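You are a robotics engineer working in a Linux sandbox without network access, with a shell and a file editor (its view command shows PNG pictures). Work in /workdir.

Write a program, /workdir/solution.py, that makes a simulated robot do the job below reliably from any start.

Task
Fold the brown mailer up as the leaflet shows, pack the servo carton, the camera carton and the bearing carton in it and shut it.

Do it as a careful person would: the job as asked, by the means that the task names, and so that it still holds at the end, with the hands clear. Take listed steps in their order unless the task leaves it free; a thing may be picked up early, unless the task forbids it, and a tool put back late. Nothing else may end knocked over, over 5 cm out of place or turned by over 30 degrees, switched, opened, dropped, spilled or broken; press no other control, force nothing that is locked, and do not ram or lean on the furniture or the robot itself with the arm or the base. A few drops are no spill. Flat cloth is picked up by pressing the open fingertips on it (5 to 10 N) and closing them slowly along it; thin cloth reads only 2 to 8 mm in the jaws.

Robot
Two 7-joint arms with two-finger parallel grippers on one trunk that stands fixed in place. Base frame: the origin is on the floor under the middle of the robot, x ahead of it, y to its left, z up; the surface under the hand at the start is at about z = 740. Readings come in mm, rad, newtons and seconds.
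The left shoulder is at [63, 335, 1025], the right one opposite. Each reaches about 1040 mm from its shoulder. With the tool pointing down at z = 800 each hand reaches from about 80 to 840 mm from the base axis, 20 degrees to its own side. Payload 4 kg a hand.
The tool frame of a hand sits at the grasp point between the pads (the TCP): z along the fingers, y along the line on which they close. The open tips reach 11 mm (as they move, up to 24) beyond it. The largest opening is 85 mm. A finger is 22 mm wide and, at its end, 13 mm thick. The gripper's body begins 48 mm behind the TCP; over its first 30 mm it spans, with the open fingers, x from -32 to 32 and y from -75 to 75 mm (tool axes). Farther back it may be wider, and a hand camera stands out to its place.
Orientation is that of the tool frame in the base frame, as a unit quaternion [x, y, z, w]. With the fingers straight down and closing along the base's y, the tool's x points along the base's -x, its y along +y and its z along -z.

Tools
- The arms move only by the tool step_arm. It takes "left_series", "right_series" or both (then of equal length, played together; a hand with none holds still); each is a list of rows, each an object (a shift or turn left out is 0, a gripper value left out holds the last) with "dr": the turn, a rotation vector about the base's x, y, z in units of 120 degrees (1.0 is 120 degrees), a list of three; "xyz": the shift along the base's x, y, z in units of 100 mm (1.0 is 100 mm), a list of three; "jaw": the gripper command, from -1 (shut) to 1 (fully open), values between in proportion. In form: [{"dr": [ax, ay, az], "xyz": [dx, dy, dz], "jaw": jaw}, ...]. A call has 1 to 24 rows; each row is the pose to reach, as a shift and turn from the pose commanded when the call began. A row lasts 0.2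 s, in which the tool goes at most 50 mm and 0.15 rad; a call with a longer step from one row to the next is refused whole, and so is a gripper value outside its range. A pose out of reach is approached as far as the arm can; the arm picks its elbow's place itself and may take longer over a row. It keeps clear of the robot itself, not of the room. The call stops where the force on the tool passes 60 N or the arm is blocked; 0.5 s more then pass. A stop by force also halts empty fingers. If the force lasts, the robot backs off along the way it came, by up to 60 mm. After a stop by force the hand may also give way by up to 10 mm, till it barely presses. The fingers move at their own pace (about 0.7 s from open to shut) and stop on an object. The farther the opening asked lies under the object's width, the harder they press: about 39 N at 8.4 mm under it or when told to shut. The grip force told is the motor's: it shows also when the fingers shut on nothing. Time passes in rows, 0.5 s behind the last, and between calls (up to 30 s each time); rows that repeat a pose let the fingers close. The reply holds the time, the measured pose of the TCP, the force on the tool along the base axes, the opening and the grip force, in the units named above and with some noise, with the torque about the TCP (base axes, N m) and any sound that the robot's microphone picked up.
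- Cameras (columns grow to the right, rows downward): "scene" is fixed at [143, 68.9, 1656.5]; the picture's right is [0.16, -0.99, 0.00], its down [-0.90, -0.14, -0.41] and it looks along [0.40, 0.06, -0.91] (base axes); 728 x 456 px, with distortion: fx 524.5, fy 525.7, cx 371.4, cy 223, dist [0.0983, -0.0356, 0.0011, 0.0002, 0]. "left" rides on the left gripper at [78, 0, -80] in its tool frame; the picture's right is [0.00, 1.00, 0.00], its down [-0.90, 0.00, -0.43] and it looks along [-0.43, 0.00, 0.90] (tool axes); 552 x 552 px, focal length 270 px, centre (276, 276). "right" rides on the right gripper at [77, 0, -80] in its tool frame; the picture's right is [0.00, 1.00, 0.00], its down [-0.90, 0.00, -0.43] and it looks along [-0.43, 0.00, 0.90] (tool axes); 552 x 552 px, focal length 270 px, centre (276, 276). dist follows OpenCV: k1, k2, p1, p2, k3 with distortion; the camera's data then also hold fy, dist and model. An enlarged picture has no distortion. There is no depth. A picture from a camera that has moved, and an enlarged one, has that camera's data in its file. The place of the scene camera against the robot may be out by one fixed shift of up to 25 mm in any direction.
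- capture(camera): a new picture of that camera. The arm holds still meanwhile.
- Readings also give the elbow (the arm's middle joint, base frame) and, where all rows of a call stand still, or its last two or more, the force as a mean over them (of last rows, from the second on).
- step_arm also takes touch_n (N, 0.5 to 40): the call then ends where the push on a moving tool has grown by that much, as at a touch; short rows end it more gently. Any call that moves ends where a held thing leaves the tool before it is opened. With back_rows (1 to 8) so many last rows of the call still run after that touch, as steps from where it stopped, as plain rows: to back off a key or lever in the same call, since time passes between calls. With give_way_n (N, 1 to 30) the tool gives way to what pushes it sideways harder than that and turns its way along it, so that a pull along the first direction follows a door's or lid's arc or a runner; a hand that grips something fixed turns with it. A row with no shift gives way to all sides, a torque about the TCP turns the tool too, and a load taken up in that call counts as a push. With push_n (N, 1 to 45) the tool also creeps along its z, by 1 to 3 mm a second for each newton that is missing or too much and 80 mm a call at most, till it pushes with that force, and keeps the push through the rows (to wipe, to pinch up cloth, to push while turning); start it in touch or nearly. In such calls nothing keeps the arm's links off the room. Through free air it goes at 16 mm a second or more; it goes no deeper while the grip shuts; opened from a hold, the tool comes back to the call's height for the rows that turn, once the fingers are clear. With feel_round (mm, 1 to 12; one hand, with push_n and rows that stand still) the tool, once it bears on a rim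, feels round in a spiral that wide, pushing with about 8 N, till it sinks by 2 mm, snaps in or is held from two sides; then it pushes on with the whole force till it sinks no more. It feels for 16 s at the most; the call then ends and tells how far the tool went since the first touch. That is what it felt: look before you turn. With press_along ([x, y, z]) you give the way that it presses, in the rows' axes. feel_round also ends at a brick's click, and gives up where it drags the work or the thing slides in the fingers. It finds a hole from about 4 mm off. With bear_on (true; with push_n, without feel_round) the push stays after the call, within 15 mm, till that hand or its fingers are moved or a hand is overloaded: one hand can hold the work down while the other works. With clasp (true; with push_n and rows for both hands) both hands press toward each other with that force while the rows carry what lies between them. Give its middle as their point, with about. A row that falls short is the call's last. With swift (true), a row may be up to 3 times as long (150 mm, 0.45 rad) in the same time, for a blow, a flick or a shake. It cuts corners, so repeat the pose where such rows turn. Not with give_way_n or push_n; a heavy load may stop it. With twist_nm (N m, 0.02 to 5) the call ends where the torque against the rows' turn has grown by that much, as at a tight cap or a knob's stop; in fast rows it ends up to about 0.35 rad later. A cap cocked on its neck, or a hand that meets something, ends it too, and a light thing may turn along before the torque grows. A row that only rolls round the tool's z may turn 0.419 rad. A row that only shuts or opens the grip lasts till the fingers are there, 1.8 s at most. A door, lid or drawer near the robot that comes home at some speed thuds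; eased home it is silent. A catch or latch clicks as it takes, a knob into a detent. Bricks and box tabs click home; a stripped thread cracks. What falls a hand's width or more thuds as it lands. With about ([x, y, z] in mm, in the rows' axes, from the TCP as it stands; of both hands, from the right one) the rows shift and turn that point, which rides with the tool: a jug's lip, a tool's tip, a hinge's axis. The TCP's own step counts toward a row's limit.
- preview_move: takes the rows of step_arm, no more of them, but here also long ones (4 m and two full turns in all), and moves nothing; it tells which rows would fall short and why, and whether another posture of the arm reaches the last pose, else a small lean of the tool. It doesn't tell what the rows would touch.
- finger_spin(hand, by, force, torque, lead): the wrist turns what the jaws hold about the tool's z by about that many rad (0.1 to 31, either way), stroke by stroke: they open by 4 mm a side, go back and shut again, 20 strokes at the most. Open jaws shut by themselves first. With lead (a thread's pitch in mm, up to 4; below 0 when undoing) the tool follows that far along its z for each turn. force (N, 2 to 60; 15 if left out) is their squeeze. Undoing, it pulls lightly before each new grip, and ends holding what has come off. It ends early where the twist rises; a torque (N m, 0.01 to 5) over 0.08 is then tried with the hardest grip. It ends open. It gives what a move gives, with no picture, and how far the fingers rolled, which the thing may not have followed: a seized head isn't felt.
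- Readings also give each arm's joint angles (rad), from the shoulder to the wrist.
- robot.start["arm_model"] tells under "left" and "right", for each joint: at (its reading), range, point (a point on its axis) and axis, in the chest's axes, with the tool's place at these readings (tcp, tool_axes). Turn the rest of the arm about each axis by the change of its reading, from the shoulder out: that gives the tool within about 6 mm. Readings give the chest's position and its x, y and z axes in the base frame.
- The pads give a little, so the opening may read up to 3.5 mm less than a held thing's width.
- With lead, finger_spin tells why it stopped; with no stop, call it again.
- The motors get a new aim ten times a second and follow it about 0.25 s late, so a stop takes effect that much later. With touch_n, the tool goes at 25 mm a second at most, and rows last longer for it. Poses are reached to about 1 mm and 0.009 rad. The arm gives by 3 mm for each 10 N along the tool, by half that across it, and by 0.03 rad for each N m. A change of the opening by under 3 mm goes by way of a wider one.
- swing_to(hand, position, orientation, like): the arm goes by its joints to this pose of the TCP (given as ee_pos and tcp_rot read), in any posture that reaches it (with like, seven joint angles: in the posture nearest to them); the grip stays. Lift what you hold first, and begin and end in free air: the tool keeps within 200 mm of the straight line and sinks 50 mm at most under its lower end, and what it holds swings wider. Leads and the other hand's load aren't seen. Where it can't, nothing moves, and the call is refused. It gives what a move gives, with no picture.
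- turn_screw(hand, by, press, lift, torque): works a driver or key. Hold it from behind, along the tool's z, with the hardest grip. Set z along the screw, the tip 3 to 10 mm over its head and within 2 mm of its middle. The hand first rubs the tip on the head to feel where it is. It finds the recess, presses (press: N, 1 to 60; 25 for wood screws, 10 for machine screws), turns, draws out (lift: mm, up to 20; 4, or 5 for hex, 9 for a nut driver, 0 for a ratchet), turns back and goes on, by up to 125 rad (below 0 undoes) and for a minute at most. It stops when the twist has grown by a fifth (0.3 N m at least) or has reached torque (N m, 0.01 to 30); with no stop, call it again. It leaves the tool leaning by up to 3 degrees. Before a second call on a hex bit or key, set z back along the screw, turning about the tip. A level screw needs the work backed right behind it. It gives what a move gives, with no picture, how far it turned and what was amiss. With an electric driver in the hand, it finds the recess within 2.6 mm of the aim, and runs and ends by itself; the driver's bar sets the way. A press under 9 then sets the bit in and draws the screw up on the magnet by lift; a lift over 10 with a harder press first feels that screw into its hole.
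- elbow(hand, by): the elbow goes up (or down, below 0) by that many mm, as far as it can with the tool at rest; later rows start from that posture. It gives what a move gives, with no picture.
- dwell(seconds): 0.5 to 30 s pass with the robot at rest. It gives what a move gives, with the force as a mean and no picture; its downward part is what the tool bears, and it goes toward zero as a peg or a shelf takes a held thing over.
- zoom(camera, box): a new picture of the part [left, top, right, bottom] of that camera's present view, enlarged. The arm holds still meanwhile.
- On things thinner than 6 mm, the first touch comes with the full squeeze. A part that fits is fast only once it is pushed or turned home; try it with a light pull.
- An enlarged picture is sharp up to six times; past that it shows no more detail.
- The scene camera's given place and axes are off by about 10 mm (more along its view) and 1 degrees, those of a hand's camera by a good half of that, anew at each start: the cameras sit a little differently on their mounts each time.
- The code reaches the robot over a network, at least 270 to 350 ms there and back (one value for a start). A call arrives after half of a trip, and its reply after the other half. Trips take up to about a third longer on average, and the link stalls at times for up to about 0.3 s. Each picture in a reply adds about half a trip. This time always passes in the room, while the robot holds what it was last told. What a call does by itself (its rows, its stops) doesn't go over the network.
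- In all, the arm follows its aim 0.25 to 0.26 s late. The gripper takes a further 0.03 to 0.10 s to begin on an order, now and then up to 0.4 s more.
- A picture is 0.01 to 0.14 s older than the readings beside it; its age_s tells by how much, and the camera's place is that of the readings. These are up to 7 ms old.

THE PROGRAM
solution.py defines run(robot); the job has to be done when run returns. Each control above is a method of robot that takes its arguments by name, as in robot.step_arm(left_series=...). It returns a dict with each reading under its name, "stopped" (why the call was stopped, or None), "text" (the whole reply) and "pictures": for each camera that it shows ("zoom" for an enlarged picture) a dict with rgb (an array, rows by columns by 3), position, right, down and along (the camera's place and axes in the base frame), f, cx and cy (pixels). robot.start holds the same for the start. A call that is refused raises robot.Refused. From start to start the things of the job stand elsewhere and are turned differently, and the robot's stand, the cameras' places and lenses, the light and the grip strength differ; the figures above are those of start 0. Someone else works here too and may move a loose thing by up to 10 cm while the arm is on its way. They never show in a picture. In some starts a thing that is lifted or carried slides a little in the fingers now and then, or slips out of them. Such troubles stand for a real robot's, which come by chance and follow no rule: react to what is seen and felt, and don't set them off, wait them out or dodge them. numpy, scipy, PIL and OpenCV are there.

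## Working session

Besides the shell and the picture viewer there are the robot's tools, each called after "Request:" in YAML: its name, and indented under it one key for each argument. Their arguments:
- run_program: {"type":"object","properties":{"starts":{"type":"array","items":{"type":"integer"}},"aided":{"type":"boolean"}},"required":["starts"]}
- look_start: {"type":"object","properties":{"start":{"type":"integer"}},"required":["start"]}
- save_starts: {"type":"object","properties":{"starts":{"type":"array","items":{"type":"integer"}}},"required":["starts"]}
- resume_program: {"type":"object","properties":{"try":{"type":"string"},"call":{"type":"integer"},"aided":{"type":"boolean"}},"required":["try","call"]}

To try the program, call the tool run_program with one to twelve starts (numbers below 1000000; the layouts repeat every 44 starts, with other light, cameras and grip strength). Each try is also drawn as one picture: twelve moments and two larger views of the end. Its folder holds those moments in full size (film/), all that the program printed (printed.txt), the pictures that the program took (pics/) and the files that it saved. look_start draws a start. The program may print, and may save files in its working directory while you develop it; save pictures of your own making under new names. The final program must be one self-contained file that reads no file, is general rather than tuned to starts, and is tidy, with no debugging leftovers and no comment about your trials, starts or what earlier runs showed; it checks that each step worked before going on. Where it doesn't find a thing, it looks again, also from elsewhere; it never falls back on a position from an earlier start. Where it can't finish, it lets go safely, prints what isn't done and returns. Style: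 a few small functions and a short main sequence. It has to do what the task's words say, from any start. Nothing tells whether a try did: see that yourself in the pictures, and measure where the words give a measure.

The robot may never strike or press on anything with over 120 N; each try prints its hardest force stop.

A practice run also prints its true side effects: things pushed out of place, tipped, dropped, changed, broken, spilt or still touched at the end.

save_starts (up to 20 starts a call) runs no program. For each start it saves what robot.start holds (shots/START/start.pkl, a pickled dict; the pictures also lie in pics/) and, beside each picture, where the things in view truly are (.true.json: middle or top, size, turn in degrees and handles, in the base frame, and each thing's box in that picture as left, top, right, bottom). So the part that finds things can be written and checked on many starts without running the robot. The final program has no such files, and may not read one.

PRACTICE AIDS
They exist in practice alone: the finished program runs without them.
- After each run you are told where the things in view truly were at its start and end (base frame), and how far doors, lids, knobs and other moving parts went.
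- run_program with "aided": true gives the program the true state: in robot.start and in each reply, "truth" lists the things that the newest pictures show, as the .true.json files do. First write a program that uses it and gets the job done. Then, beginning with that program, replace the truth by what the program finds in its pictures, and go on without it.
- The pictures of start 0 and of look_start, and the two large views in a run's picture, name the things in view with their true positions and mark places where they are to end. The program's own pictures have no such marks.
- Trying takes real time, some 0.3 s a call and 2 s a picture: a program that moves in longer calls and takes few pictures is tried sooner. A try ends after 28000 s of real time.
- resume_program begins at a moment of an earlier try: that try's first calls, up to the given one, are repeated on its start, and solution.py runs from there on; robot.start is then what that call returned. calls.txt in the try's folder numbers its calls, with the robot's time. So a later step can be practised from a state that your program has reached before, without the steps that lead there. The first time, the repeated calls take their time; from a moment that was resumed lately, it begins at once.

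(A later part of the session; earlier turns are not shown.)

Request:
run_program:
  starts: [0,4,14,23,29,43]
  aided: true

```text
start 0: the program ran to its end; ended at 1551 s after 683 calls; force stops 1, the hardest at 60 N; side effects: none; picture: runs/058_start0/film.png
truly, at the start (base frame, mm): brown mailer middle [421.0, 215.0, 741.0], turned -74.0 degrees; servo carton middle [624.0, -18.0, 750.0], turned 59.0 degrees; brown mailer inside top [425.0, 216.0, 742.0], turned -74.0 degrees; camera carton middle [632.0, -144.0, 748.0], turned -15.0 degrees; bearing carton middle [488.0, -90.0, 748.0], turned -54.0 degrees; brown mailer left back ear middle [468.0, 340.0, 741.0], turned to 0.0 degrees (shut 90.0, open 0.0); brown mailer left lid wing middle [549.0, 356.0, 741.0], turned to 0.0 degrees (shut 90.0, open 0.0); brown mailer back wall middle [499.0, 238.0, 741.0], turned to -0.0 degrees (shut 90.0, open 0.0); brown mailer lid middle [576.0, 260.0, 741.0], turned to -0.0 degrees (shut 90.0, open 0.0); brown mailer left outer wall middle [388.0, 328.0, 741.0], turned to -0.0 degrees (shut 90.0, open 0.0); brown mailer left wall top middle [379.0, 360.0, 741.0], turned to -0.0 degrees (shut 90.0, open 0.0); brown mailer left inner wall middle [370.0, 391.0, 741.0], turned to -0.0 degrees (shut 90.0, open 0.0); brown mailer tuck flap middle [650.0, 282.0, 741.0], turned to -0.0 degrees (shut 90.0, open 0.0); pin cap middle [460.0, 518.0, 752.0], turned 90.0 degrees; gear cover middle [588.0, 528.0, 756.0], turned -90.0 degrees; brown mailer left front ear middle [315.0, 295.0, 741.0], turned to -0.0 degrees (shut 90.0, open 0.0)
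truly, at the end (base frame, mm): brown mailer middle [499.0, 198.0, 741.0], turned -78.0 degrees; pin cap middle [395.0, 518.0, 752.0], turned 90.0 degrees; pin cap middle [460.0, 518.0, 752.0], turned 90.0 degrees; claw link middle [395.0, 595.0, 757.0], turned -90.0 degrees; gear arm middle [460.0, 595.0, 757.0], turned -90.0 degrees; brown mailer left wall top middle [481.0, 280.0, 802.0], turned to 80.0 degrees (shut 90.0, open 0.0); parts board middle [510.0, 570.0, 747.0], turned -90.0 degrees; brown mailer left outer wall middle [480.0, 283.0, 772.0], turned to 89.6 degrees (shut 90.0, open 0.0); brown mailer left inner wall middle [481.0, 277.0, 773.0], turned to 99.2 degrees (shut 90.0, open 0.0); brown mailer left lid wing middle [487.0, 272.0, 777.0], turned to 96.4 degrees (shut 90.0, open 0.0); brown mailer right wall top middle [517.0, 115.0, 802.0], turned to 86.5 degrees (shut 90.0, open 0.0); gear cover middle [588.0, 528.0, 756.0], turned -90.0 degrees; brown mailer right outer wall middle [517.0, 112.0, 772.0], turned to 89.6 degrees (shut 90.0, open 0.0); brown mailer right inner wall middle [516.0, 118.0, 773.0], turned to 92.8 degrees (shut 90.0, open 0.0); brown mailer right lid wing middle [519.0, 125.0, 777.0], turned to 95.4 degrees (shut 90.0, open 0.0); blue lead middle [471.0, -315.0, 742.0]
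truly, parts that move: brown mailer left back ear turns from 90 (shut) to 0 (open) degrees: 0 at the start, -1.1 to 156.3 on the way, 89.5 at the end; brown mailer left lid wing turns from 90 (shut) to 0 (open) degrees: 0 at the start, 0 to 172 on the way, 96.4 at the end; brown mailer back wall turns from 90 (shut) to 0 (open) degrees: -0 at the start, -0.1 to 91.3 on the way, 87.7 at the end; brown mailer lid turns from 90 (shut) to 0 (open) degrees: -0 at the start, -0.7 to 94.8 on the way, 94.8 at the end; brown mailer left outer wall turns from 90 (shut) to 0 (open) degrees: -0 at the start, -0.1 to 90.6 on the way, 89.6 at the end; brown mailer left wall top turns from 90 (shut) to 0 (open) degrees: -0 at the start, -3 to 84.2 on the way, 80 at the end; brown mailer left inner wall turns from 90 (shut) to 0 (open) degrees: -0 at the start, -0.1 to 124.8 on the way, 99.2 at the end; brown mailer tuck flap turns from 90 (shut) to 0 (open) degrees: -0 at the start, -38.5 to 111.4 on the way, 84.4 at the end
raise_back: the tuck crease stands at 13 degrees
shut: swing_to was refused: it found no way there; nothing moved
shut: the lid crease stands at 80 degrees
The mailer is folded, packed and shut.

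start 4: the program ran to its end; ended at 1534 s after 684 calls; force stops 0; side effects: spares mailer left roll is still touched; picture: runs/058_start4/film.png
truly, at the start (base frame, mm): brown mailer middle [341.0, 227.0, 741.0], turned -120.0 degrees; servo carton middle [385.0, -72.0, 750.0], turned 44.0 degrees; brown mailer inside top [344.0, 225.0, 742.0], turned -120.0 degrees; camera carton middle [481.0, -74.0, 748.0], turned 68.0 degrees; bearing carton middle [609.0, -19.0, 748.0], turned -126.0 degrees; gear cover middle [488.0, 528.0, 756.0], turned -90.0 degrees; brown mailer left inner wall middle [433.0, 385.0, 741.0], turned to -0.0 degrees (shut 90.0, open 0.0); right claw finger middle [482.0, 612.0, 764.0], turned -90.0 degrees; brown mailer left wall top middle [417.0, 357.0, 741.0], turned to -0.0 degrees (shut 90.0, open 0.0); leaflet middle [747.0, 261.0, 873.0], turned -94.0 degrees; parts board middle [410.0, 570.0, 747.0], turned -90.0 degrees; brown mailer left back ear middle [464.0, 279.0, 741.0], turned to 0.0 degrees (shut 90.0, open 0.0); brown mailer left outer wall middle [400.0, 329.0, 741.0], turned to -0.0 degrees (shut 90.0, open 0.0); pin cap middle [360.0, 518.0, 752.0], turned 90.0 degrees; brown mailer left lid wing middle [531.0, 231.0, 741.0], turned to 0.0 degrees (shut 90.0, open 0.0); gear arm middle [360.0, 595.0, 757.0], turned -90.0 degrees
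truly, at the end (base frame, mm): brown mailer middle [497.0, 139.0, 741.0], turned -60.0 degrees; brown mailer left wall top middle [456.0, 211.0, 802.0], turned to 80.6 degrees (shut 90.0, open 0.0); brown mailer left lid wing middle [464.0, 206.0, 814.0], turned to 95.5 degrees (shut 90.0, open 0.0); brown mailer left outer wall middle [454.0, 214.0, 772.0], turned to 90.5 degrees (shut 90.0, open 0.0); brown mailer left back ear middle [484.0, 227.0, 772.0], turned to 91.0 degrees (shut 90.0, open 0.0); brown mailer lid middle [514.0, 148.0, 832.0], turned to 59.7 degrees (shut 90.0, open 0.0); brown mailer tuck flap middle [456.0, 115.0, 863.0], turned to 34.3 degrees (shut 90.0, open 0.0); brown mailer front wall middle [453.0, 113.0, 771.0], turned to 91.2 degrees (shut 90.0, open 0.0); brown mailer back wall middle [545.0, 166.0, 771.0], turned to 82.9 degrees (shut 90.0, open 0.0); brown mailer right lid wing middle [539.0, 76.0, 814.0], turned to 95.5 degrees (shut 90.0, open 0.0); brown mailer right wall top middle [539.0, 65.0, 802.0], turned to 81.4 degrees (shut 90.0, open 0.0); brown mailer right inner wall middle [537.0, 68.0, 773.0], turned to 97.9 degrees (shut 90.0, open 0.0); brown mailer right front ear middle [514.0, 51.0, 769.0], turned to 89.5 degrees (shut 90.0, open 0.0); brown mailer right outer wall middle [540.0, 63.0, 772.0], turned to 89.6 degrees (shut 90.0, open 0.0); brown mailer right back ear middle [567.0, 81.0, 772.0], turned to 89.4 degrees (shut 90.0, open 0.0); leaflet middle [747.0, 261.0, 873.0], turned -94.0 degrees
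truly, parts that move: brown mailer left inner wall turns from 90 (shut) to 0 (open) degrees: -0 at the start, -0 to 126.5 on the way, 98.6 at the end; brown mailer left wall top turns from 90 (shut) to 0 (open) degrees: -0 at the start, -3 to 84.4 on the way, 80.6 at the end; brown mailer left back ear turns from 90 (shut) to 0 (open) degrees: 0 at the start, -0.9 to 148.5 on the way, 91 at the end; brown mailer left outer wall turns from 90 (shut) to 0 (open) degrees: -0 at the start, -0.1 to 90.6 on the way, 90.5 at the end; brown mailer left lid wing turns from 90 (shut) to 0 (open) degrees: 0 at the start, 0 to 172 on the way, 95.5 at the end; brown mailer left front ear turns from 90 (shut) to 0 (open) degrees: -0 at the start, -14.4 to 138.3 on the way, 89.5 at the end; brown mailer back wall turns from 90 (shut) to 0 (open) degrees: -0 at the start, -0.1 to 91.3 on the way, 82.9 at the end; brown mailer lid turns from 90 (shut) to 0 (open) degrees: -0 at the start, -1.1 to 95.6 on the way, 59.7 at the end
shut: the lid crease stands at 27 degrees
shut: the right hand falls short of its aim
shut: the lid crease stands at 42 degrees
shut: the right hand falls short of its aim
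debug stop

start 14: the program ran to its end; ended at 1488 s after 669 calls; force stops 0; side effects: spares mailer left roll is still touched; picture: runs/058_start14/film.png
truly, at the start (base frame, mm): brown mailer middle [423.0, 299.0, 741.0], turned -109.0 degrees; servo carton middle [405.0, -16.0, 750.0], turned -57.0 degrees; brown mailer inside top [427.0, 298.0, 742.0], turned -109.0 degrees; camera carton middle [483.0, -92.0, 748.0], turned 90.0 degrees; bearing carton middle [542.0, -15.0, 748.0], turned 90.0 degrees; gear cover middle [538.0, 578.0, 756.0], turned -90.0 degrees; brown mailer left inner wall middle [484.0, 472.0, 741.0], turned to -0.0 degrees (shut 90.0, open 0.0); brown mailer left wall top middle [473.0, 441.0, 741.0], turned to -0.0 degrees (shut 90.0, open 0.0); pin cap middle [410.0, 568.0, 752.0], turned 90.0 degrees; brown mailer left outer wall middle [462.0, 410.0, 741.0], turned to -0.0 degrees (shut 90.0, open 0.0); brown mailer left back ear middle [534.0, 373.0, 741.0], turned to 0.0 degrees (shut 90.0, open 0.0); parts board middle [460.0, 620.0, 747.0], turned -90.0 degrees; right claw finger middle [532.0, 662.0, 764.0], turned -90.0 degrees; brown mailer left front ear middle [383.0, 426.0, 741.0], turned to -0.0 degrees (shut 90.0, open 0.0); gear arm middle [410.0, 645.0, 757.0], turned -90.0 degrees; pin cap middle [345.0, 568.0, 752.0], turned 90.0 degrees
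truly, at the end (base frame, mm): brown mailer middle [517.0, 190.0, 741.0], turned -69.0 degrees; servo carton middle [516.0, 196.0, 753.0], turned 19.0 degrees; brown mailer left wall top middle [487.0, 268.0, 802.0], turned to 83.0 degrees (shut 90.0, open 0.0); brown mailer left lid wing middle [496.0, 264.0, 821.0], turned to 91.5 degrees (shut 90.0, open 0.0); brown mailer left outer wall middle [486.0, 271.0, 772.0], turned to 90.5 degrees (shut 90.0, open 0.0); brown mailer left inner wall middle [488.0, 266.0, 773.0], turned to 96.2 degrees (shut 90.0, open 0.0); brown mailer left front ear middle [458.0, 257.0, 772.0], turned to 91.1 degrees (shut 90.0, open 0.0); brown mailer left back ear middle [518.0, 280.0, 772.0], turned to 90.9 degrees (shut 90.0, open 0.0); brown mailer lid middle [538.0, 198.0, 836.0], turned to 52.5 degrees (shut 90.0, open 0.0); brown mailer tuck flap middle [480.0, 176.0, 874.0], turned to 37.3 degrees (shut 90.0, open 0.0); brown mailer front wall middle [467.0, 171.0, 771.0], turned to 85.5 degrees (shut 90.0, open 0.0); brown mailer back wall middle [568.0, 210.0, 771.0], turned to 83.1 degrees (shut 90.0, open 0.0); brown mailer right lid wing middle [550.0, 122.0, 821.0], turned to 95.2 degrees (shut 90.0, open 0.0); brown mailer right wall top middle [547.0, 111.0, 802.0], turned to 81.3 degrees (shut 90.0, open 0.0); brown mailer right inner wall middle [546.0, 114.0, 773.0], turned to 97.9 degrees (shut 90.0, open 0.0); brown mailer right front ear middle [518.0, 100.0, 772.0], turned to 89.4 degrees (shut 90.0, open 0.0)
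truly, parts that move: brown mailer left inner wall turns from 90 (shut) to 0 (open) degrees: -0 at the start, -0 to 126.1 on the way, 96.2 at the end; brown mailer left wall top turns from 90 (shut) to 0 (open) degrees: -0 at the start, -3 to 83.9 on the way, 83 at the end; brown mailer left outer wall turns from 90 (shut) to 0 (open) degrees: -0 at the start, -0.1 to 90.5 on the way, 90.5 at the end; brown mailer left back ear turns from 90 (shut) to 0 (open) degrees: 0 at the start, -1 to 147.5 on the way, 90.9 at the end; brown mailer left front ear turns from 90 (shut) to 0 (open) degrees: -0 at the start, -12.7 to 146.1 on the way, 91.1 at the end; brown mailer front wall turns from 90 (shut) to 0 (open) degrees: 0 at the start, 0 to 144.5 on the way, 85.5 at the end; brown mailer right outer wall turns from 90 (shut) to 0 (open) degrees: -0 at the start, -0.6 to 90.6 on the way, 89.5 at the end; brown mailer right back ear turns from 90 (shut) to 0 (open) degrees: 0 at the start, -5.5 to 146.3 on the way, 89.4 at the end
shut: the lid crease stands at 22 degrees
shut: the right hand falls short of its aim
shut: the right hand falls short of its aim
shut: the right hand falls short of its aim
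debug stop

start 23: the program ran to its end; ended at 1492 s after 671 calls; force stops 0; side effects: none; picture: runs/058_start23/film.png
truly, at the start (base frame, mm): brown mailer middle [438.0, 60.0, 741.0], turned -85.0 degrees; servo carton middle [554.0, -95.0, 750.0], turned 123.0 degrees; brown mailer inside top [442.0, 61.0, 742.0], turned -85.0 degrees; camera carton middle [341.0, -119.0, 748.0], turned 94.0 degrees; bearing carton middle [658.0, -139.0, 748.0], turned -28.0 degrees; blue plug middle [528.0, -385.0, 745.0], turned -90.0 degrees; blue plug middle [528.0, -445.0, 745.0], turned -90.0 degrees; brown mailer right inner wall middle [453.0, -122.0, 741.0], turned to -0.0 degrees (shut 90.0, open 0.0); blue lead middle [421.0, -415.0, 742.0]; brown mailer right wall top middle [450.0, -90.0, 741.0], turned to -0.0 degrees (shut 90.0, open 0.0); brown mailer right back ear middle [526.0, -39.0, 741.0], turned to 0.0 degrees (shut 90.0, open 0.0); brown mailer left outer wall middle [428.0, 178.0, 741.0], turned to -0.0 degrees (shut 90.0, open 0.0); brown mailer left wall top middle [426.0, 211.0, 741.0], turned to -0.0 degrees (shut 90.0, open 0.0); brown mailer left inner wall middle [423.0, 243.0, 741.0], turned to -0.0 degrees (shut 90.0, open 0.0); brown mailer right outer wall middle [447.0, -57.0, 741.0], turned to -0.0 degrees (shut 90.0, open 0.0); brown mailer right lid wing middle [607.0, -26.0, 741.0], turned to 0.0 degrees (shut 90.0, open 0.0)
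truly, at the end (base frame, mm): brown mailer middle [475.0, 143.0, 741.0], turned -74.0 degrees; brown mailer right wall top middle [498.0, 61.0, 802.0], turned to 83.6 degrees (shut 90.0, open 0.0); brown mailer right lid wing middle [500.0, 72.0, 814.0], turned to 95.6 degrees (shut 90.0, open 0.0); brown mailer right outer wall middle [499.0, 59.0, 772.0], turned to 89.6 degrees (shut 90.0, open 0.0); brown mailer right inner wall middle [497.0, 65.0, 773.0], turned to 95.7 degrees (shut 90.0, open 0.0); brown mailer right front ear middle [470.0, 54.0, 770.0], turned to 89.5 degrees (shut 90.0, open 0.0); brown mailer right back ear middle [529.0, 70.0, 772.0], turned to 89.4 degrees (shut 90.0, open 0.0); pin cap middle [410.0, 418.0, 752.0], turned 90.0 degrees; pin cap middle [345.0, 418.0, 752.0], turned 90.0 degrees; brown mailer left wall top middle [452.0, 224.0, 802.0], turned to 83.7 degrees (shut 90.0, open 0.0); brown mailer left lid wing middle [460.0, 217.0, 814.0], turned to 95.1 degrees (shut 90.0, open 0.0); brown mailer left outer wall middle [452.0, 227.0, 772.0], turned to 89.6 degrees (shut 90.0, open 0.0); brown mailer tuck flap middle [429.0, 130.0, 862.0], turned to 36.2 degrees (shut 90.0, open 0.0); brown mailer lid middle [493.0, 148.0, 832.0], turned to 59.4 degrees (shut 90.0, open 0.0); brown mailer left inner wall middle [453.0, 221.0, 773.0], turned to 95.5 degrees (shut 90.0, open 0.0); brown mailer left back ear middle [484.0, 233.0, 772.0], turned to 89.4 degrees (shut 90.0, open 0.0)
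truly, parts that move: brown mailer right inner wall turns from 90 (shut) to 0 (open) degrees: -0 at the start, -0 to 126 on the way, 95.7 at the end; brown mailer right wall top turns from 90 (shut) to 0 (open) degrees: -0 at the start, -3.5 to 86.7 on the way, 83.6 at the end; brown mailer right back ear turns from 90 (shut) to 0 (open) degrees: 0 at the start, 0 to 145.8 on the way, 89.4 at the end; brown mailer left outer wall turns from 90 (shut) to 0 (open) degrees: -0 at the start, -0.1 to 90.6 on the way, 89.6 at the end; brown mailer left wall top turns from 90 (shut) to 0 (open) degrees: -0 at the start, -4 to 84.8 on the way, 83.7 at the end; brown mailer left inner wall turns from 90 (shut) to 0 (open) degrees: -0 at the start, -0 to 125.6 on the way, 95.5 at the end; brown mailer right outer wall turns from 90 (shut) to 0 (open) degrees: -0 at the start, -0.6 to 90.5 on the way, 89.6 at the end; brown mailer right lid wing turns from 90 (shut) to 0 (open) degrees: 0 at the start, 0 to 172 on the way, 95.6 at the end
fold_tuck: the tuck crease stands at 20 degrees
shut: swing_to was refused: it found no way there; nothing moved
shut: the mailer has been moved
shut: the lid crease stands at 41 degrees
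debug stop

start 29: the program ran to its end; ended at 454 s after 190 calls; force stops 0; side effects: none; picture: runs/058_start29/film.png
truly, at the start (base frame, mm): brown mailer middle [532.0, 154.0, 741.0], turned -168.0 degrees; servo carton middle [631.0, -133.0, 750.0], turned -45.0 degrees; brown mailer inside top [533.0, 150.0, 742.0], turned -168.0 degrees; camera carton middle [621.0, -231.0, 748.0], turned 53.0 degrees; bearing carton middle [714.0, -181.0, 748.0], turned 63.0 degrees; brown mailer front wall middle [515.0, 234.0, 741.0], turned to 0.0 degrees (shut 90.0, open 0.0); brown mailer right front ear middle [411.0, 211.0, 741.0], turned to -0.0 degrees (shut 90.0, open 0.0); brown mailer tuck flap middle [581.0, -79.0, 741.0], turned to -0.0 degrees (shut 90.0, open 0.0); brown mailer right outer wall middle [417.0, 130.0, 741.0], turned to -0.0 degrees (shut 90.0, open 0.0); brown mailer left front ear middle [620.0, 255.0, 741.0], turned to -0.0 degrees (shut 90.0, open 0.0); brown mailer right wall top middle [385.0, 123.0, 741.0], turned to -0.0 degrees (shut 90.0, open 0.0); brown mailer right lid wing middle [468.0, -25.0, 741.0], turned to 0.0 degrees (shut 90.0, open 0.0); brown mailer left outer wall middle [647.0, 179.0, 741.0], turned to -0.0 degrees (shut 90.0, open 0.0); pin cap middle [510.0, 418.0, 752.0], turned 90.0 degrees; brown mailer back wall middle [549.0, 74.0, 741.0], turned to -0.0 degrees (shut 90.0, open 0.0); pin cap middle [445.0, 418.0, 752.0], turned 90.0 degrees
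truly, at the end (base frame, mm): brown mailer middle [427.0, 141.0, 741.0], turned -85.0 degrees; servo carton middle [561.0, -164.0, 750.0], turned 4.0 degrees; brown mailer inside top [431.0, 141.0, 743.0], turned -85.0 degrees; camera carton middle [621.0, -231.0, 748.0], turned 53.0 degrees; bearing carton middle [714.0, -181.0, 748.0], turned 63.0 degrees; brown mailer front wall middle [375.0, 136.0, 771.0], turned to 87.6 degrees (shut 90.0, open 0.0); brown mailer lid middle [488.0, 146.0, 850.0], turned to 15.6 degrees (shut 90.0, open 0.0); brown mailer right front ear middle [385.0, 30.0, 770.0], turned to 0.6 degrees (shut 90.0, open 0.0); brown mailer right lid wing middle [497.0, 47.0, 851.0], turned to 0.7 degrees (shut 90.0, open 0.0); brown mailer tuck flap middle [487.0, 146.0, 927.0], turned to -6.3 degrees (shut 90.0, open 0.0); brown mailer back wall middle [485.0, 146.0, 771.0], turned to 77.4 degrees (shut 90.0, open 0.0); brown mailer right back ear middle [494.0, 40.0, 769.0], turned to 0.4 degrees (shut 90.0, open 0.0); brown mailer right outer wall middle [438.0, 24.0, 741.0], turned to -0.0 degrees (shut 90.0, open 0.0); brown mailer left lid wing middle [479.0, 246.0, 851.0], turned to 0.2 degrees (shut 90.0, open 0.0); brown mailer left front ear middle [362.0, 242.0, 770.0], turned to -8.2 degrees (shut 90.0, open 0.0); brown mailer right wall top middle [441.0, -9.0, 741.0], turned to 0.2 degrees (shut 90.0, open 0.0)
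truly, parts that move: brown mailer front wall turns from 90 (shut) to 0 (open) degrees: 0 at the start, 0 to 147.2 on the way, 87.6 at the end; brown mailer right front ear turns from 90 (shut) to 0 (open) degrees: -0 at the start, -20.4 to 7 on the way, 0.6 at the end; brown mailer tuck flap turns from 90 (shut) to 0 (open) degrees: -0 at the start, -45.6 to 88.4 on the way, -6.3 at the end; brown mailer right outer wall turns from 90 (shut) to 0 (open) degrees: -0 at the start, -2.6 to 0.6 on the way, -0 at the end; brown mailer left front ear turns from 90 (shut) to 0 (open) degrees: -0 at the start, -20.3 to -0 on the way, -8.2 at the end; brown mailer right wall top turns from 90 (shut) to 0 (open) degrees: -0 at the start, -0.3 to 0.9 on the way, 0.2 at the end; brown mailer right lid wing turns from 90 (shut) to 0 (open) degrees: 0 at the start, 0 to 0.8 on the way, 0.7 at the end; brown mailer left outer wall turns from 90 (shut) to 0 (open) degrees: -0 at the start, -0 to 0.5 on the way, 0.5 at the end
move_on: the mailer is not seen
move_on: the mailer is not seen
move_on: the mailer is not seen
move_on: the mailer is not seen
debug stop

start 43: the program ran to its end; ended at 425 s after 208 calls; force stops 0; side effects: spares mailer is still touched; picture: runs/058_start43/film.png
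truly, at the start (base frame, mm): brown mailer middle [438.0, 196.0, 741.0], turned -77.0 degrees; servo carton middle [563.0, -21.0, 750.0], turned -115.0 degrees; brown mailer inside top [442.0, 197.0, 742.0], turned -77.0 degrees; camera carton middle [697.0, 122.0, 748.0], turned -16.0 degrees; bearing carton middle [671.0, 11.0, 748.0], turned -73.0 degrees; brown mailer left back ear middle [492.0, 318.0, 741.0], turned to 0.0 degrees (shut 90.0, open 0.0); brown mailer left inner wall middle [396.0, 374.0, 741.0], turned to -0.0 degrees (shut 90.0, open 0.0); brown mailer left wall top middle [404.0, 342.0, 741.0], turned to -0.0 degrees (shut 90.0, open 0.0); brown mailer left lid wing middle [573.0, 330.0, 741.0], turned to 0.0 degrees (shut 90.0, open 0.0); brown mailer right inner wall middle [481.0, 18.0, 741.0], turned to -0.0 degrees (shut 90.0, open 0.0); brown mailer left outer wall middle [411.0, 310.0, 741.0], turned to -0.0 degrees (shut 90.0, open 0.0); brown mailer right wall top middle [473.0, 49.0, 741.0], turned to -0.0 degrees (shut 90.0, open 0.0); blue plug middle [628.0, -235.0, 745.0], turned -90.0 degrees; blue lead middle [521.0, -265.0, 742.0]; pin cap middle [510.0, 568.0, 752.0], turned 90.0 degrees; pin cap middle [445.0, 568.0, 752.0], turned 90.0 degrees
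truly, at the end (base frame, mm): brown mailer middle [441.0, 199.0, 741.0], turned -76.0 degrees; servo carton middle [374.0, -56.0, 750.0], turned -63.0 degrees; brown mailer inside top [445.0, 200.0, 742.0], turned -76.0 degrees; camera carton middle [699.0, -70.0, 748.0], turned 8.0 degrees; bearing carton middle [663.0, 4.0, 748.0], turned -76.0 degrees; brown mailer back wall middle [520.0, 218.0, 741.0], turned to 0.0 degrees (shut 90.0, open 0.0); brown mailer front wall middle [362.0, 180.0, 741.0], turned to 0.0 degrees (shut 90.0, open 0.0); brown mailer right back ear middle [544.0, 114.0, 741.0], turned to 0.1 degrees (shut 90.0, open 0.0); brown mailer left front ear middle [338.0, 283.0, 741.0], turned to 0.1 degrees (shut 90.0, open 0.0); brown mailer right outer wall middle [469.0, 85.0, 741.0], turned to 0.0 degrees (shut 90.0, open 0.0); brown mailer right wall top middle [477.0, 52.0, 741.0], turned to -0.0 degrees (shut 90.0, open 0.0); brown mailer lid middle [598.0, 237.0, 741.0], turned to -0.0 degrees (shut 90.0, open 0.0); brown mailer left back ear middle [494.0, 321.0, 741.0], turned to 0.0 degrees (shut 90.0, open 0.0); brown mailer right front ear middle [389.0, 76.0, 741.0], turned to 0.0 degrees (shut 90.0, open 0.0); brown mailer left outer wall middle [413.0, 313.0, 741.0], turned to 0.0 degrees (shut 90.0, open 0.0); brown mailer right lid wing middle [622.0, 140.0, 741.0], turned to 0.0 degrees (shut 90.0, open 0.0)
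truly, parts that move: brown mailer left back ear turns from 90 (shut) to 0 (open) degrees: 0 at the start, 0 to 0 on the way, 0 at the end; brown mailer left inner wall turns from 90 (shut) to 0 (open) degrees: -0 at the start, -0 to -0 on the way, -0 at the end; brown mailer left wall top turns from 90 (shut) to 0 (open) degrees: -0 at the start, -0 to -0 on the way, -0 at the end; brown mailer left lid wing turns from 90 (shut) to 0 (open) degrees: 0 at the start, 0 to 0 on the way, -0 at the end; brown mailer right inner wall turns from 90 (shut) to 0 (open) degrees: -0 at the start, -0 to -0 on the way, -0 at the end; brown mailer left outer wall turns from 90 (shut) to 0 (open) degrees: -0 at the start, -0 to -0 on the way, 0 at the end; brown mailer right wall top turns from 90 (shut) to 0 (open) degrees: -0 at the start, -0 to -0 on the way, -0 at the end; brown mailer right outer wall turns from 90 (shut) to 0 (open) degrees: -0 at the start, -0 to -0 on the way, 0 at the end
raise_front: the front crease stands at 0 degrees
raise_front: the front crease stands at 0 degrees
raise_front: the front crease stands at 0 degrees
raise_front: the front crease stands at 0 degrees
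debug stop
```

```bash
cd /workdir; for s in 0 4 14 23; do W=200 dev/lg 058_start$s 'FAILED|STOP|confirm|STEP|carton' | sed -n '/STEP 16/,$p' | grep -v "'in', array(\[.*, *-[0-9][0-9][0-9]" ; done
```

```text
#394 STEP 16 put_in right camera 16 -10 2.5 t=853 17:26:13
#420   carton camera [515.  191.    9.8] err [ 1.   0.  -0.2] ('in', array([ 16.3, -11. ,  10. ]), 0)
#420 STEP 17 slide_aside right camera -1 0 -14 t=894 17:26:37
#429   carton camera [522. 155.   9.] err [ 1. -1. -1.] ('in', array([ 17.2, -46.7,  10. ]), 0)
#429 STEP 18 put_in right bearing -10 14 2.5 t=911 17:26:46
#454   carton bearing [482.5 213.   10.5] err [0.5 1.  0.5] ('in', array([-11.5,  15.2,  10. ]), 0)
#454 STEP 19 slide_aside right bearing 1 -10 -8 t=953 17:27:12
#463   carton bearing [477.  251.5  12.8] err [0.  0.5 2.8] ('in', array([-9.7, 54.5, 10. ]), 0)
#463 STEP 20 put_in right servo 4 5 10.5 t=970 17:27:21
#487   carton servo [501.  204.5   9.8] err [ 1.  -0.5 -0.2] ('in', array([ 5. ,  5.2, 13. ]), 0)
#487 STEP 21 fold_wing left t=1029 17:27:54
#513  confirm left wing 89 | Fr 87/94 Ba 84/77 Li 1/7 LW 96/89 RFE 91/76 RBE 91/100 RW 3/2 RO 90/91 RR 89/86 RI 91/94
#513 STEP 22 fold_tuck right t=1097 17:28:55
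#549  confirm tuck 56 | Fr 87/94 Ba 84/77 Li 4/10 Tu 56/56 LFE 91/95 LBE 91/105 LW 96/97 LO 90/91 LR 80/84 LI 99/94 RW 3/3
#549 STEP 23 fold_wing right t=1207 17:30:19
#563  confirm right wing 93 | Fr 87/97 Ba 91/81 Li 2/12 Tu 56/54 LFE 91/95 LBE 91/105 LW 96/92 LO 90/91 LR 80/84 LI 99/94 RW 96/93
#563 STEP 24 shut right t=1242 17:30:57
#584 FAILED swing_to was refused: it found no way there; nothing moved [ -2  93 140] F[-1 -1  0] [-81 -31 112] F[ 0 -1  1] [ -56.   55.  -85.  110.   47.   59. -145.] [ 28.  66. -74.  65.  62.  87.  1
#636  confirm lid 80 | Fr 91/88 Li 80/80 Tu 98/88 LBE 90/106 LW 98/93 LO 90/89 LR 80/84 LI 99/94 RFE 90/83 RBE 89/105 RW 95/94 RO 90/90 RR 87/83 RI 93/94
#636 FAILED the lid crease stands at 80 degrees [-21 222 139] F[ 0 -1 -1] [  -2 -187  111] F[ 0  0 -1] [-69.  57. -90. 109.  52.  72. 132.] [-13.  78. -89.  82.  60.  66.  38.]
#681  confirm lid 85 | Fr 91/91 Ba 88/88 Li 95/85 Tu 84/88 LW 96/93 LO 90/87 LR 80/84 LI 99/94 RW 95/94 RO 90/90 RR 86/83 RI 93/94
17:35
#388 STEP 16 put_in right camera 16 -10 2.5 t=847 17:25:52
#412   carton camera [489.  134.5  14.2] err [ 1.   0.5 -0.8] ('in', array([16.4, -8.5, 10. ]), 0)
#412 STEP 17 slide_aside right camera -1 0 -14 t=883 17:26:15
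#420   carton camera [499.   97.5  16.5] err [1.  0.5 0.5] ('in', array([ 16.4, -46.8,  10. ]), 0)
#420 STEP 18 put_in right bearing -10 14 2.5 t=898 17:26:23
#442   carton bearing [454.  154.5  28.5] err [-2.   5.5 13.5] ('in', array([-10.7,  14.2,  10. ]), 0)
#442 STEP 19 slide_aside right bearing 1 -10 -8 t=931 17:26:43
#451   carton bearing [443.5 192.   34.5] err [-2.5  8.  19.5] ('in', array([-11.5,  49.7,  10. ]), 0)
#451 STEP 20 put_in right servo 4 5 10.5 t=947 17:26:53
#475   carton servo [472.5 143.5  13.5] err [-0.5 -0.5 -1.5] ('in', array([ 4.2,  4.1, 13. ]), 0)
#475 STEP 21 fold_wing left t=982 17:27:13
#502  confirm left wing 98 | Fr 83/81 Ba 86/88 Li -1/-4 LW 96/98 RFE 91/82 RBE 91/97 RO 90/91 RR 84/86 RI 95/94
#502 STEP 22 fold_tuck right t=1048 17:28:08
#538  confirm tuck 55 | Fr 83/92 Ba 86/77 Li 1/9 Tu 55/55 LFE 90/75 LBE 90/84 LW 96/94 LO 90/91 LR 81/84 LI 98/94
#538 STEP 23 fold_wing right t=1159 17:29:29
#552  confirm right wing 99 | Fr 83/97 Ba 91/81 Li 0/9 Tu 55/55 LFE 90/75 LBE 90/86 LW 96/89 LO 90/92 LR 81/84 LI 98/94 RW 96/99 RR 84/85
#552 STEP 24 shut right t=1195 17:30:06
#580  confirm lid 27 | Fr 83/83 Tu 34/88 LW 95/87 LO 90/89 LR 81/84 LI 98/94 RFE 89/83 RBE 89/82 RW 96/102 RO 90/89 RR 83/85 RI 97/94
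#580 FAILED the lid crease stands at 27 degrees [  0 232 140] F[0 0 0] [ -77 -169  110] F[0 1 0] [-66.  57. -99. 121.  54.  71. 111.] [-22.  69. -79.  91.  46.  57.  48.]
#606 FAILED the right hand falls short of its aim [-15  90  61] F[-2  2 21] [ 87 -16 239] F[0 0 0] [-43.  65. -85. 126.  78.  54. 160.] [ 34.  70. -62.   1.  39. 105.  84.]
#657  confirm lid 42 | Li 60/42 Tu 34/88 LFE 90/85 LBE 89/79 LW 96/87 LO 90/90 LR 81/84 LI 99/94 RFE 90/84 RBE 89/81 RW 96/99 RO 90/89 RR 81/85 RI 98/94
#657 FAILED the lid crease stands at 42 degrees [-21 221 141] F[0 0 0] [ -12 -189  110] F[ 0 -1  0] [ -64.   55. -100.  126.   55.   67.   91.] [-10.  73. -74.  62.  39.  75.  74.]
#683 FAILED the right hand falls short of its aim [-11  93  61] F[-2  2 19] [ 79 -16 241] F[ 1  0 -1] [-43.  65. -85. 126.  79.  54. 160.] [ 33.  70. -79.   1.  55. 106. 108.]
== 058_start43
#0 STEP 0 survey t=0 17:14:31
#29 STEP 1 make_room t=87 17:15:28
#82 STEP 2 raise_front t=167 17:16:18
#105  confirm front 0 | 
#105 FAILED the front crease stands at 0 degrees [-137   28   20] F[0 1 0] [ 30 -16   0] F[-2 -4 23] [-18.  64. -82. 136.  77.  67.  53.] [ 32.  79. -67.  50.  67.  80. -65.]
#139  confirm front 0 | 
#139 FAILED the front crease stands at 0 degrees [-136   29   21] F[ 0  1 -1] [ 30 -20   0] F[-3 -5 24] [-19.  64. -82. 136.  77.  67.  54.] [ 32.  78. -67.  51.  67.  80. -65.]
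#173  confirm front 0 | 
#173 FAILED the front crease stands at 0 degrees [-138   29   20] F[0 0 0] [ 31 -21   0] F[-3 -5 24] [-19.  65. -82. 136.  77.  67.  54.] [ 32.  78. -66.  50.  66.  80. -64.]
#207  confirm front 0 | 
#207 FAILED the front crease stands at 0 degrees [-137   31   19] F[0 0 0] [ 28 -21   0] F[-3 -4 23] [-20.  65. -82. 136.  77.  67.  55.] [ 32.  79. -67.  51.  67.  80. -65.]
17:35
#390 STEP 16 put_in right camera 16 -10 2.5 t=826 17:25:42
#415   carton camera [508.5 191.    8.2] err [0.5 1.  0.2] ('in', array([15.7, -9.6, 10. ]), 0)
#415 STEP 17 slide_aside right camera -1 0 -14 t=865 17:26:06
#424   carton camera [515.5 153.5   8.2] err [1.5 0.5 0.2] ('in', array([ 15.8, -47.1,  10. ]), 0)
#424 STEP 18 put_in right bearing -10 14 2.5 t=883 17:26:16
#450   carton bearing [478.  212.5   9.8] err [0.  3.5 1.8] ('in', array([-11. ,  13.9,  10. ]), 0)
#450 STEP 19 slide_aside right bearing 1 -10 -8 t=945 17:26:49
#459   carton bearing [474.5 251.5   0.8] err [0.5 2.5 0.8] ('in', array([-8.7, 54. , 10. ]), 0)
#459 STEP 20 put_in right servo 4 5 10.5 t=961 17:26:58
#484   carton servo [493.  203.    7.5] err [ 1.   0.  -0.5] ('in', array([ 1.9,  5.8, 13. ]), 0)
#484 STEP 21 fold_wing left t=1006 17:27:23
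#511  confirm left wing 99 | Fr 86/75 Ba 83/94 Li 3/-8 LW 96/99 RFE 91/83 RBE 91/97 RW 7/5 RO 90/91 RR 83/86 RI 96/94
#511 STEP 22 fold_tuck right t=1072 17:28:19
#548  confirm tuck 54 | Fr 86/93 Ba 84/77 Li 5/11 Tu 55/54 LFE 89/86 LBE 89/95 LW 96/96 LO 90/90 LR 83/84 LI 96/94 RW 6/7
#548 STEP 23 fold_wing right t=1184 17:29:43
#561  confirm right wing 90 | Fr 86/95 Ba 90/83 Li 3/9 Tu 54/55 LFE 90/75 LBE 90/95 LW 96/97 LO 90/91 LR 83/84 LI 96/94 RW 95/90
#561 STEP 24 shut right t=1217 17:30:20
#588  confirm lid 22 | Fr 86/86 Li 52/22 Tu 37/88 LW 92/100 LO 90/89 LR 83/84 RFE 89/82 RBE 89/101 RW 95/91 RO 90/89 RR 81/84 RI 98/94
#588 FAILED the lid crease stands at 22 degrees [  1 238 140] F[ 1  0 -1] [ -74 -167  110] F[0 0 0] [-69.  57. -89. 109.  51.  72. 137.] [-16.  76. -89.  92.  63.  61.  26.]
#613 FAILED the right hand falls short of its aim [-14  92  60] F[-2  1 20] [ 60 -18 237] F[-1  1 -1] [ -48.   51.  -65.  117.   51.   37. -154.] [ 34.  70. -74.   3.  49. 100. 142.]
#641 FAILED the right hand falls short of its aim [-15  92  60] F[-1  0 20] [ 62 -17 239] F[0 0 0] [ -47.   51.  -65.  117.   50.   37. -154.] [ 35.  70. -87.   1.  62. 100. 139.]
#668 FAILED the right hand falls short of its aim [-13  93  61] F[-2  1 19] [ 63 -15 238] F[0 0 1] [ -48.   52.  -65.  117.   51.   38. -154.] [ 34.  70. -89.   3.  64. 100. 138.]
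17:35
#365 STEP 16 put_in right camera 16 -10 2.5 t=780 17:25:17
#390   carton camera [484.  141.5  12.8] err [ 0.   1.5 -0.2] ('in', array([15.4, -8.7, 10. ]), 0)
#390 STEP 17 slide_aside right camera -1 0 -14 t=817 17:25:40
#400   carton camera [492.  104.5  12.8] err [0.  1.5 0.8] ('in', array([ 14.9, -46.5,  10. ]), 0)
#400 STEP 18 put_in right bearing -10 14 2.5 t=837 17:25:50
#424   carton bearing [452.5 158.5  12.8] err [-0.5  2.5  0.8] ('in', array([-11.2,  13.9,  10. ]), 0)
#424 STEP 19 slide_aside right bearing 1 -10 -8 t=872 17:26:12
#432   carton bearing [445.  196.5  11.2] err [-1.   2.5  1.2] ('in', array([-9.4, 52.5, 10. ]), 0)
#432 STEP 20 put_in right servo 4 5 10.5 t=886 17:26:20
#458   carton servo [467.  153.5  12. ] err [-1.   2.5  0. ] ('in', array([ 2.3,  5.6, 13. ]), 0)
#458 STEP 21 fold_wing left t=929 17:26:44
#485  confirm left wing 98 | Fr 87/96 Ba 86/76 Li 9/19 Tu -4/-3 LW 96/98 RFE 90/76 RBE 90/85 RW 4/4 RO 90/92 RR 86/86 RI 93/94
#485 STEP 22 fold_tuck right t=993 17:27:37
#521  confirm tuck 20 | Fr 87/95 Ba 83/74 Li 10/19 Tu 52/20 LFE 90/73 LBE 90/84 LW 96/95 LO 90/90 LR 84/86 LI 95/94 RW 4/4 RR 86/85
#521 FAILED the tuck crease stands at 20 degrees [-4 93 59] F[ 0  0 20] [ 62 -19 250] F[ 0  0 -1] [ -45.   52.  -69.  122.   54.   38. -154.] [ 10.  61. -79.  54.  44.  78. 130.]
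#566  confirm tuck 29 | Fr 87/97 Ba 83/73 Li 4/15 Tu 59/29 LFE 90/72 LBE 90/84 LW 96/95 LO 90/90 LR 84/86 LI 95/94 RW 4/4
#566 STEP 23 fold_wing right t=1226 17:30:31
#579  confirm right wing 107 | Fr 87/97 Ba 91/82 Li 4/13 Tu 59/53 LFE 90/70 LBE 90/84 LW 96/90 LO 90/89 LR 84/86 LI 95/94 RW 96/107
#579 STEP 24 shut right t=1260 17:31:06
#601 FAILED swing_to was refused: it found no way there; nothing moved [ -4  93 141] F[0 0 0] [-81 -30 110] F[0 0 1] [ -50.   45.  -80.  116.   40.   48. -149.] [ 19.  64. -78.  81.  62.  83.   6.]
#622 FAILED the mailer has been moved [-29 111  68] F[0 0 0] [ -46 -219  139] F[0 0 1] [ -47.   47.  -67.  125.   49.   35. -154.] [ -14.   73. -101.   92.   69.   91.  111.]
#670  confirm lid 41 | Fr 90/91 Li 59/41 Tu 36/88 LBE 89/74 LW 95/95 LO 90/90 LR 84/88 LI 96/96 RFE 90/84 RBE 89/82 RW 96/106 RO 90/89 RR 84/83 RI 96/94
#670 FAILED the lid crease stands at 41 degrees [-20 222 141] F[1 1 0] [  -9 -187  111] F[0 0 0] [-66.  58. -97. 118.  54.  72. 115.] [-21.  79. -92.  89.  61.  68.  39.]
17:35
```

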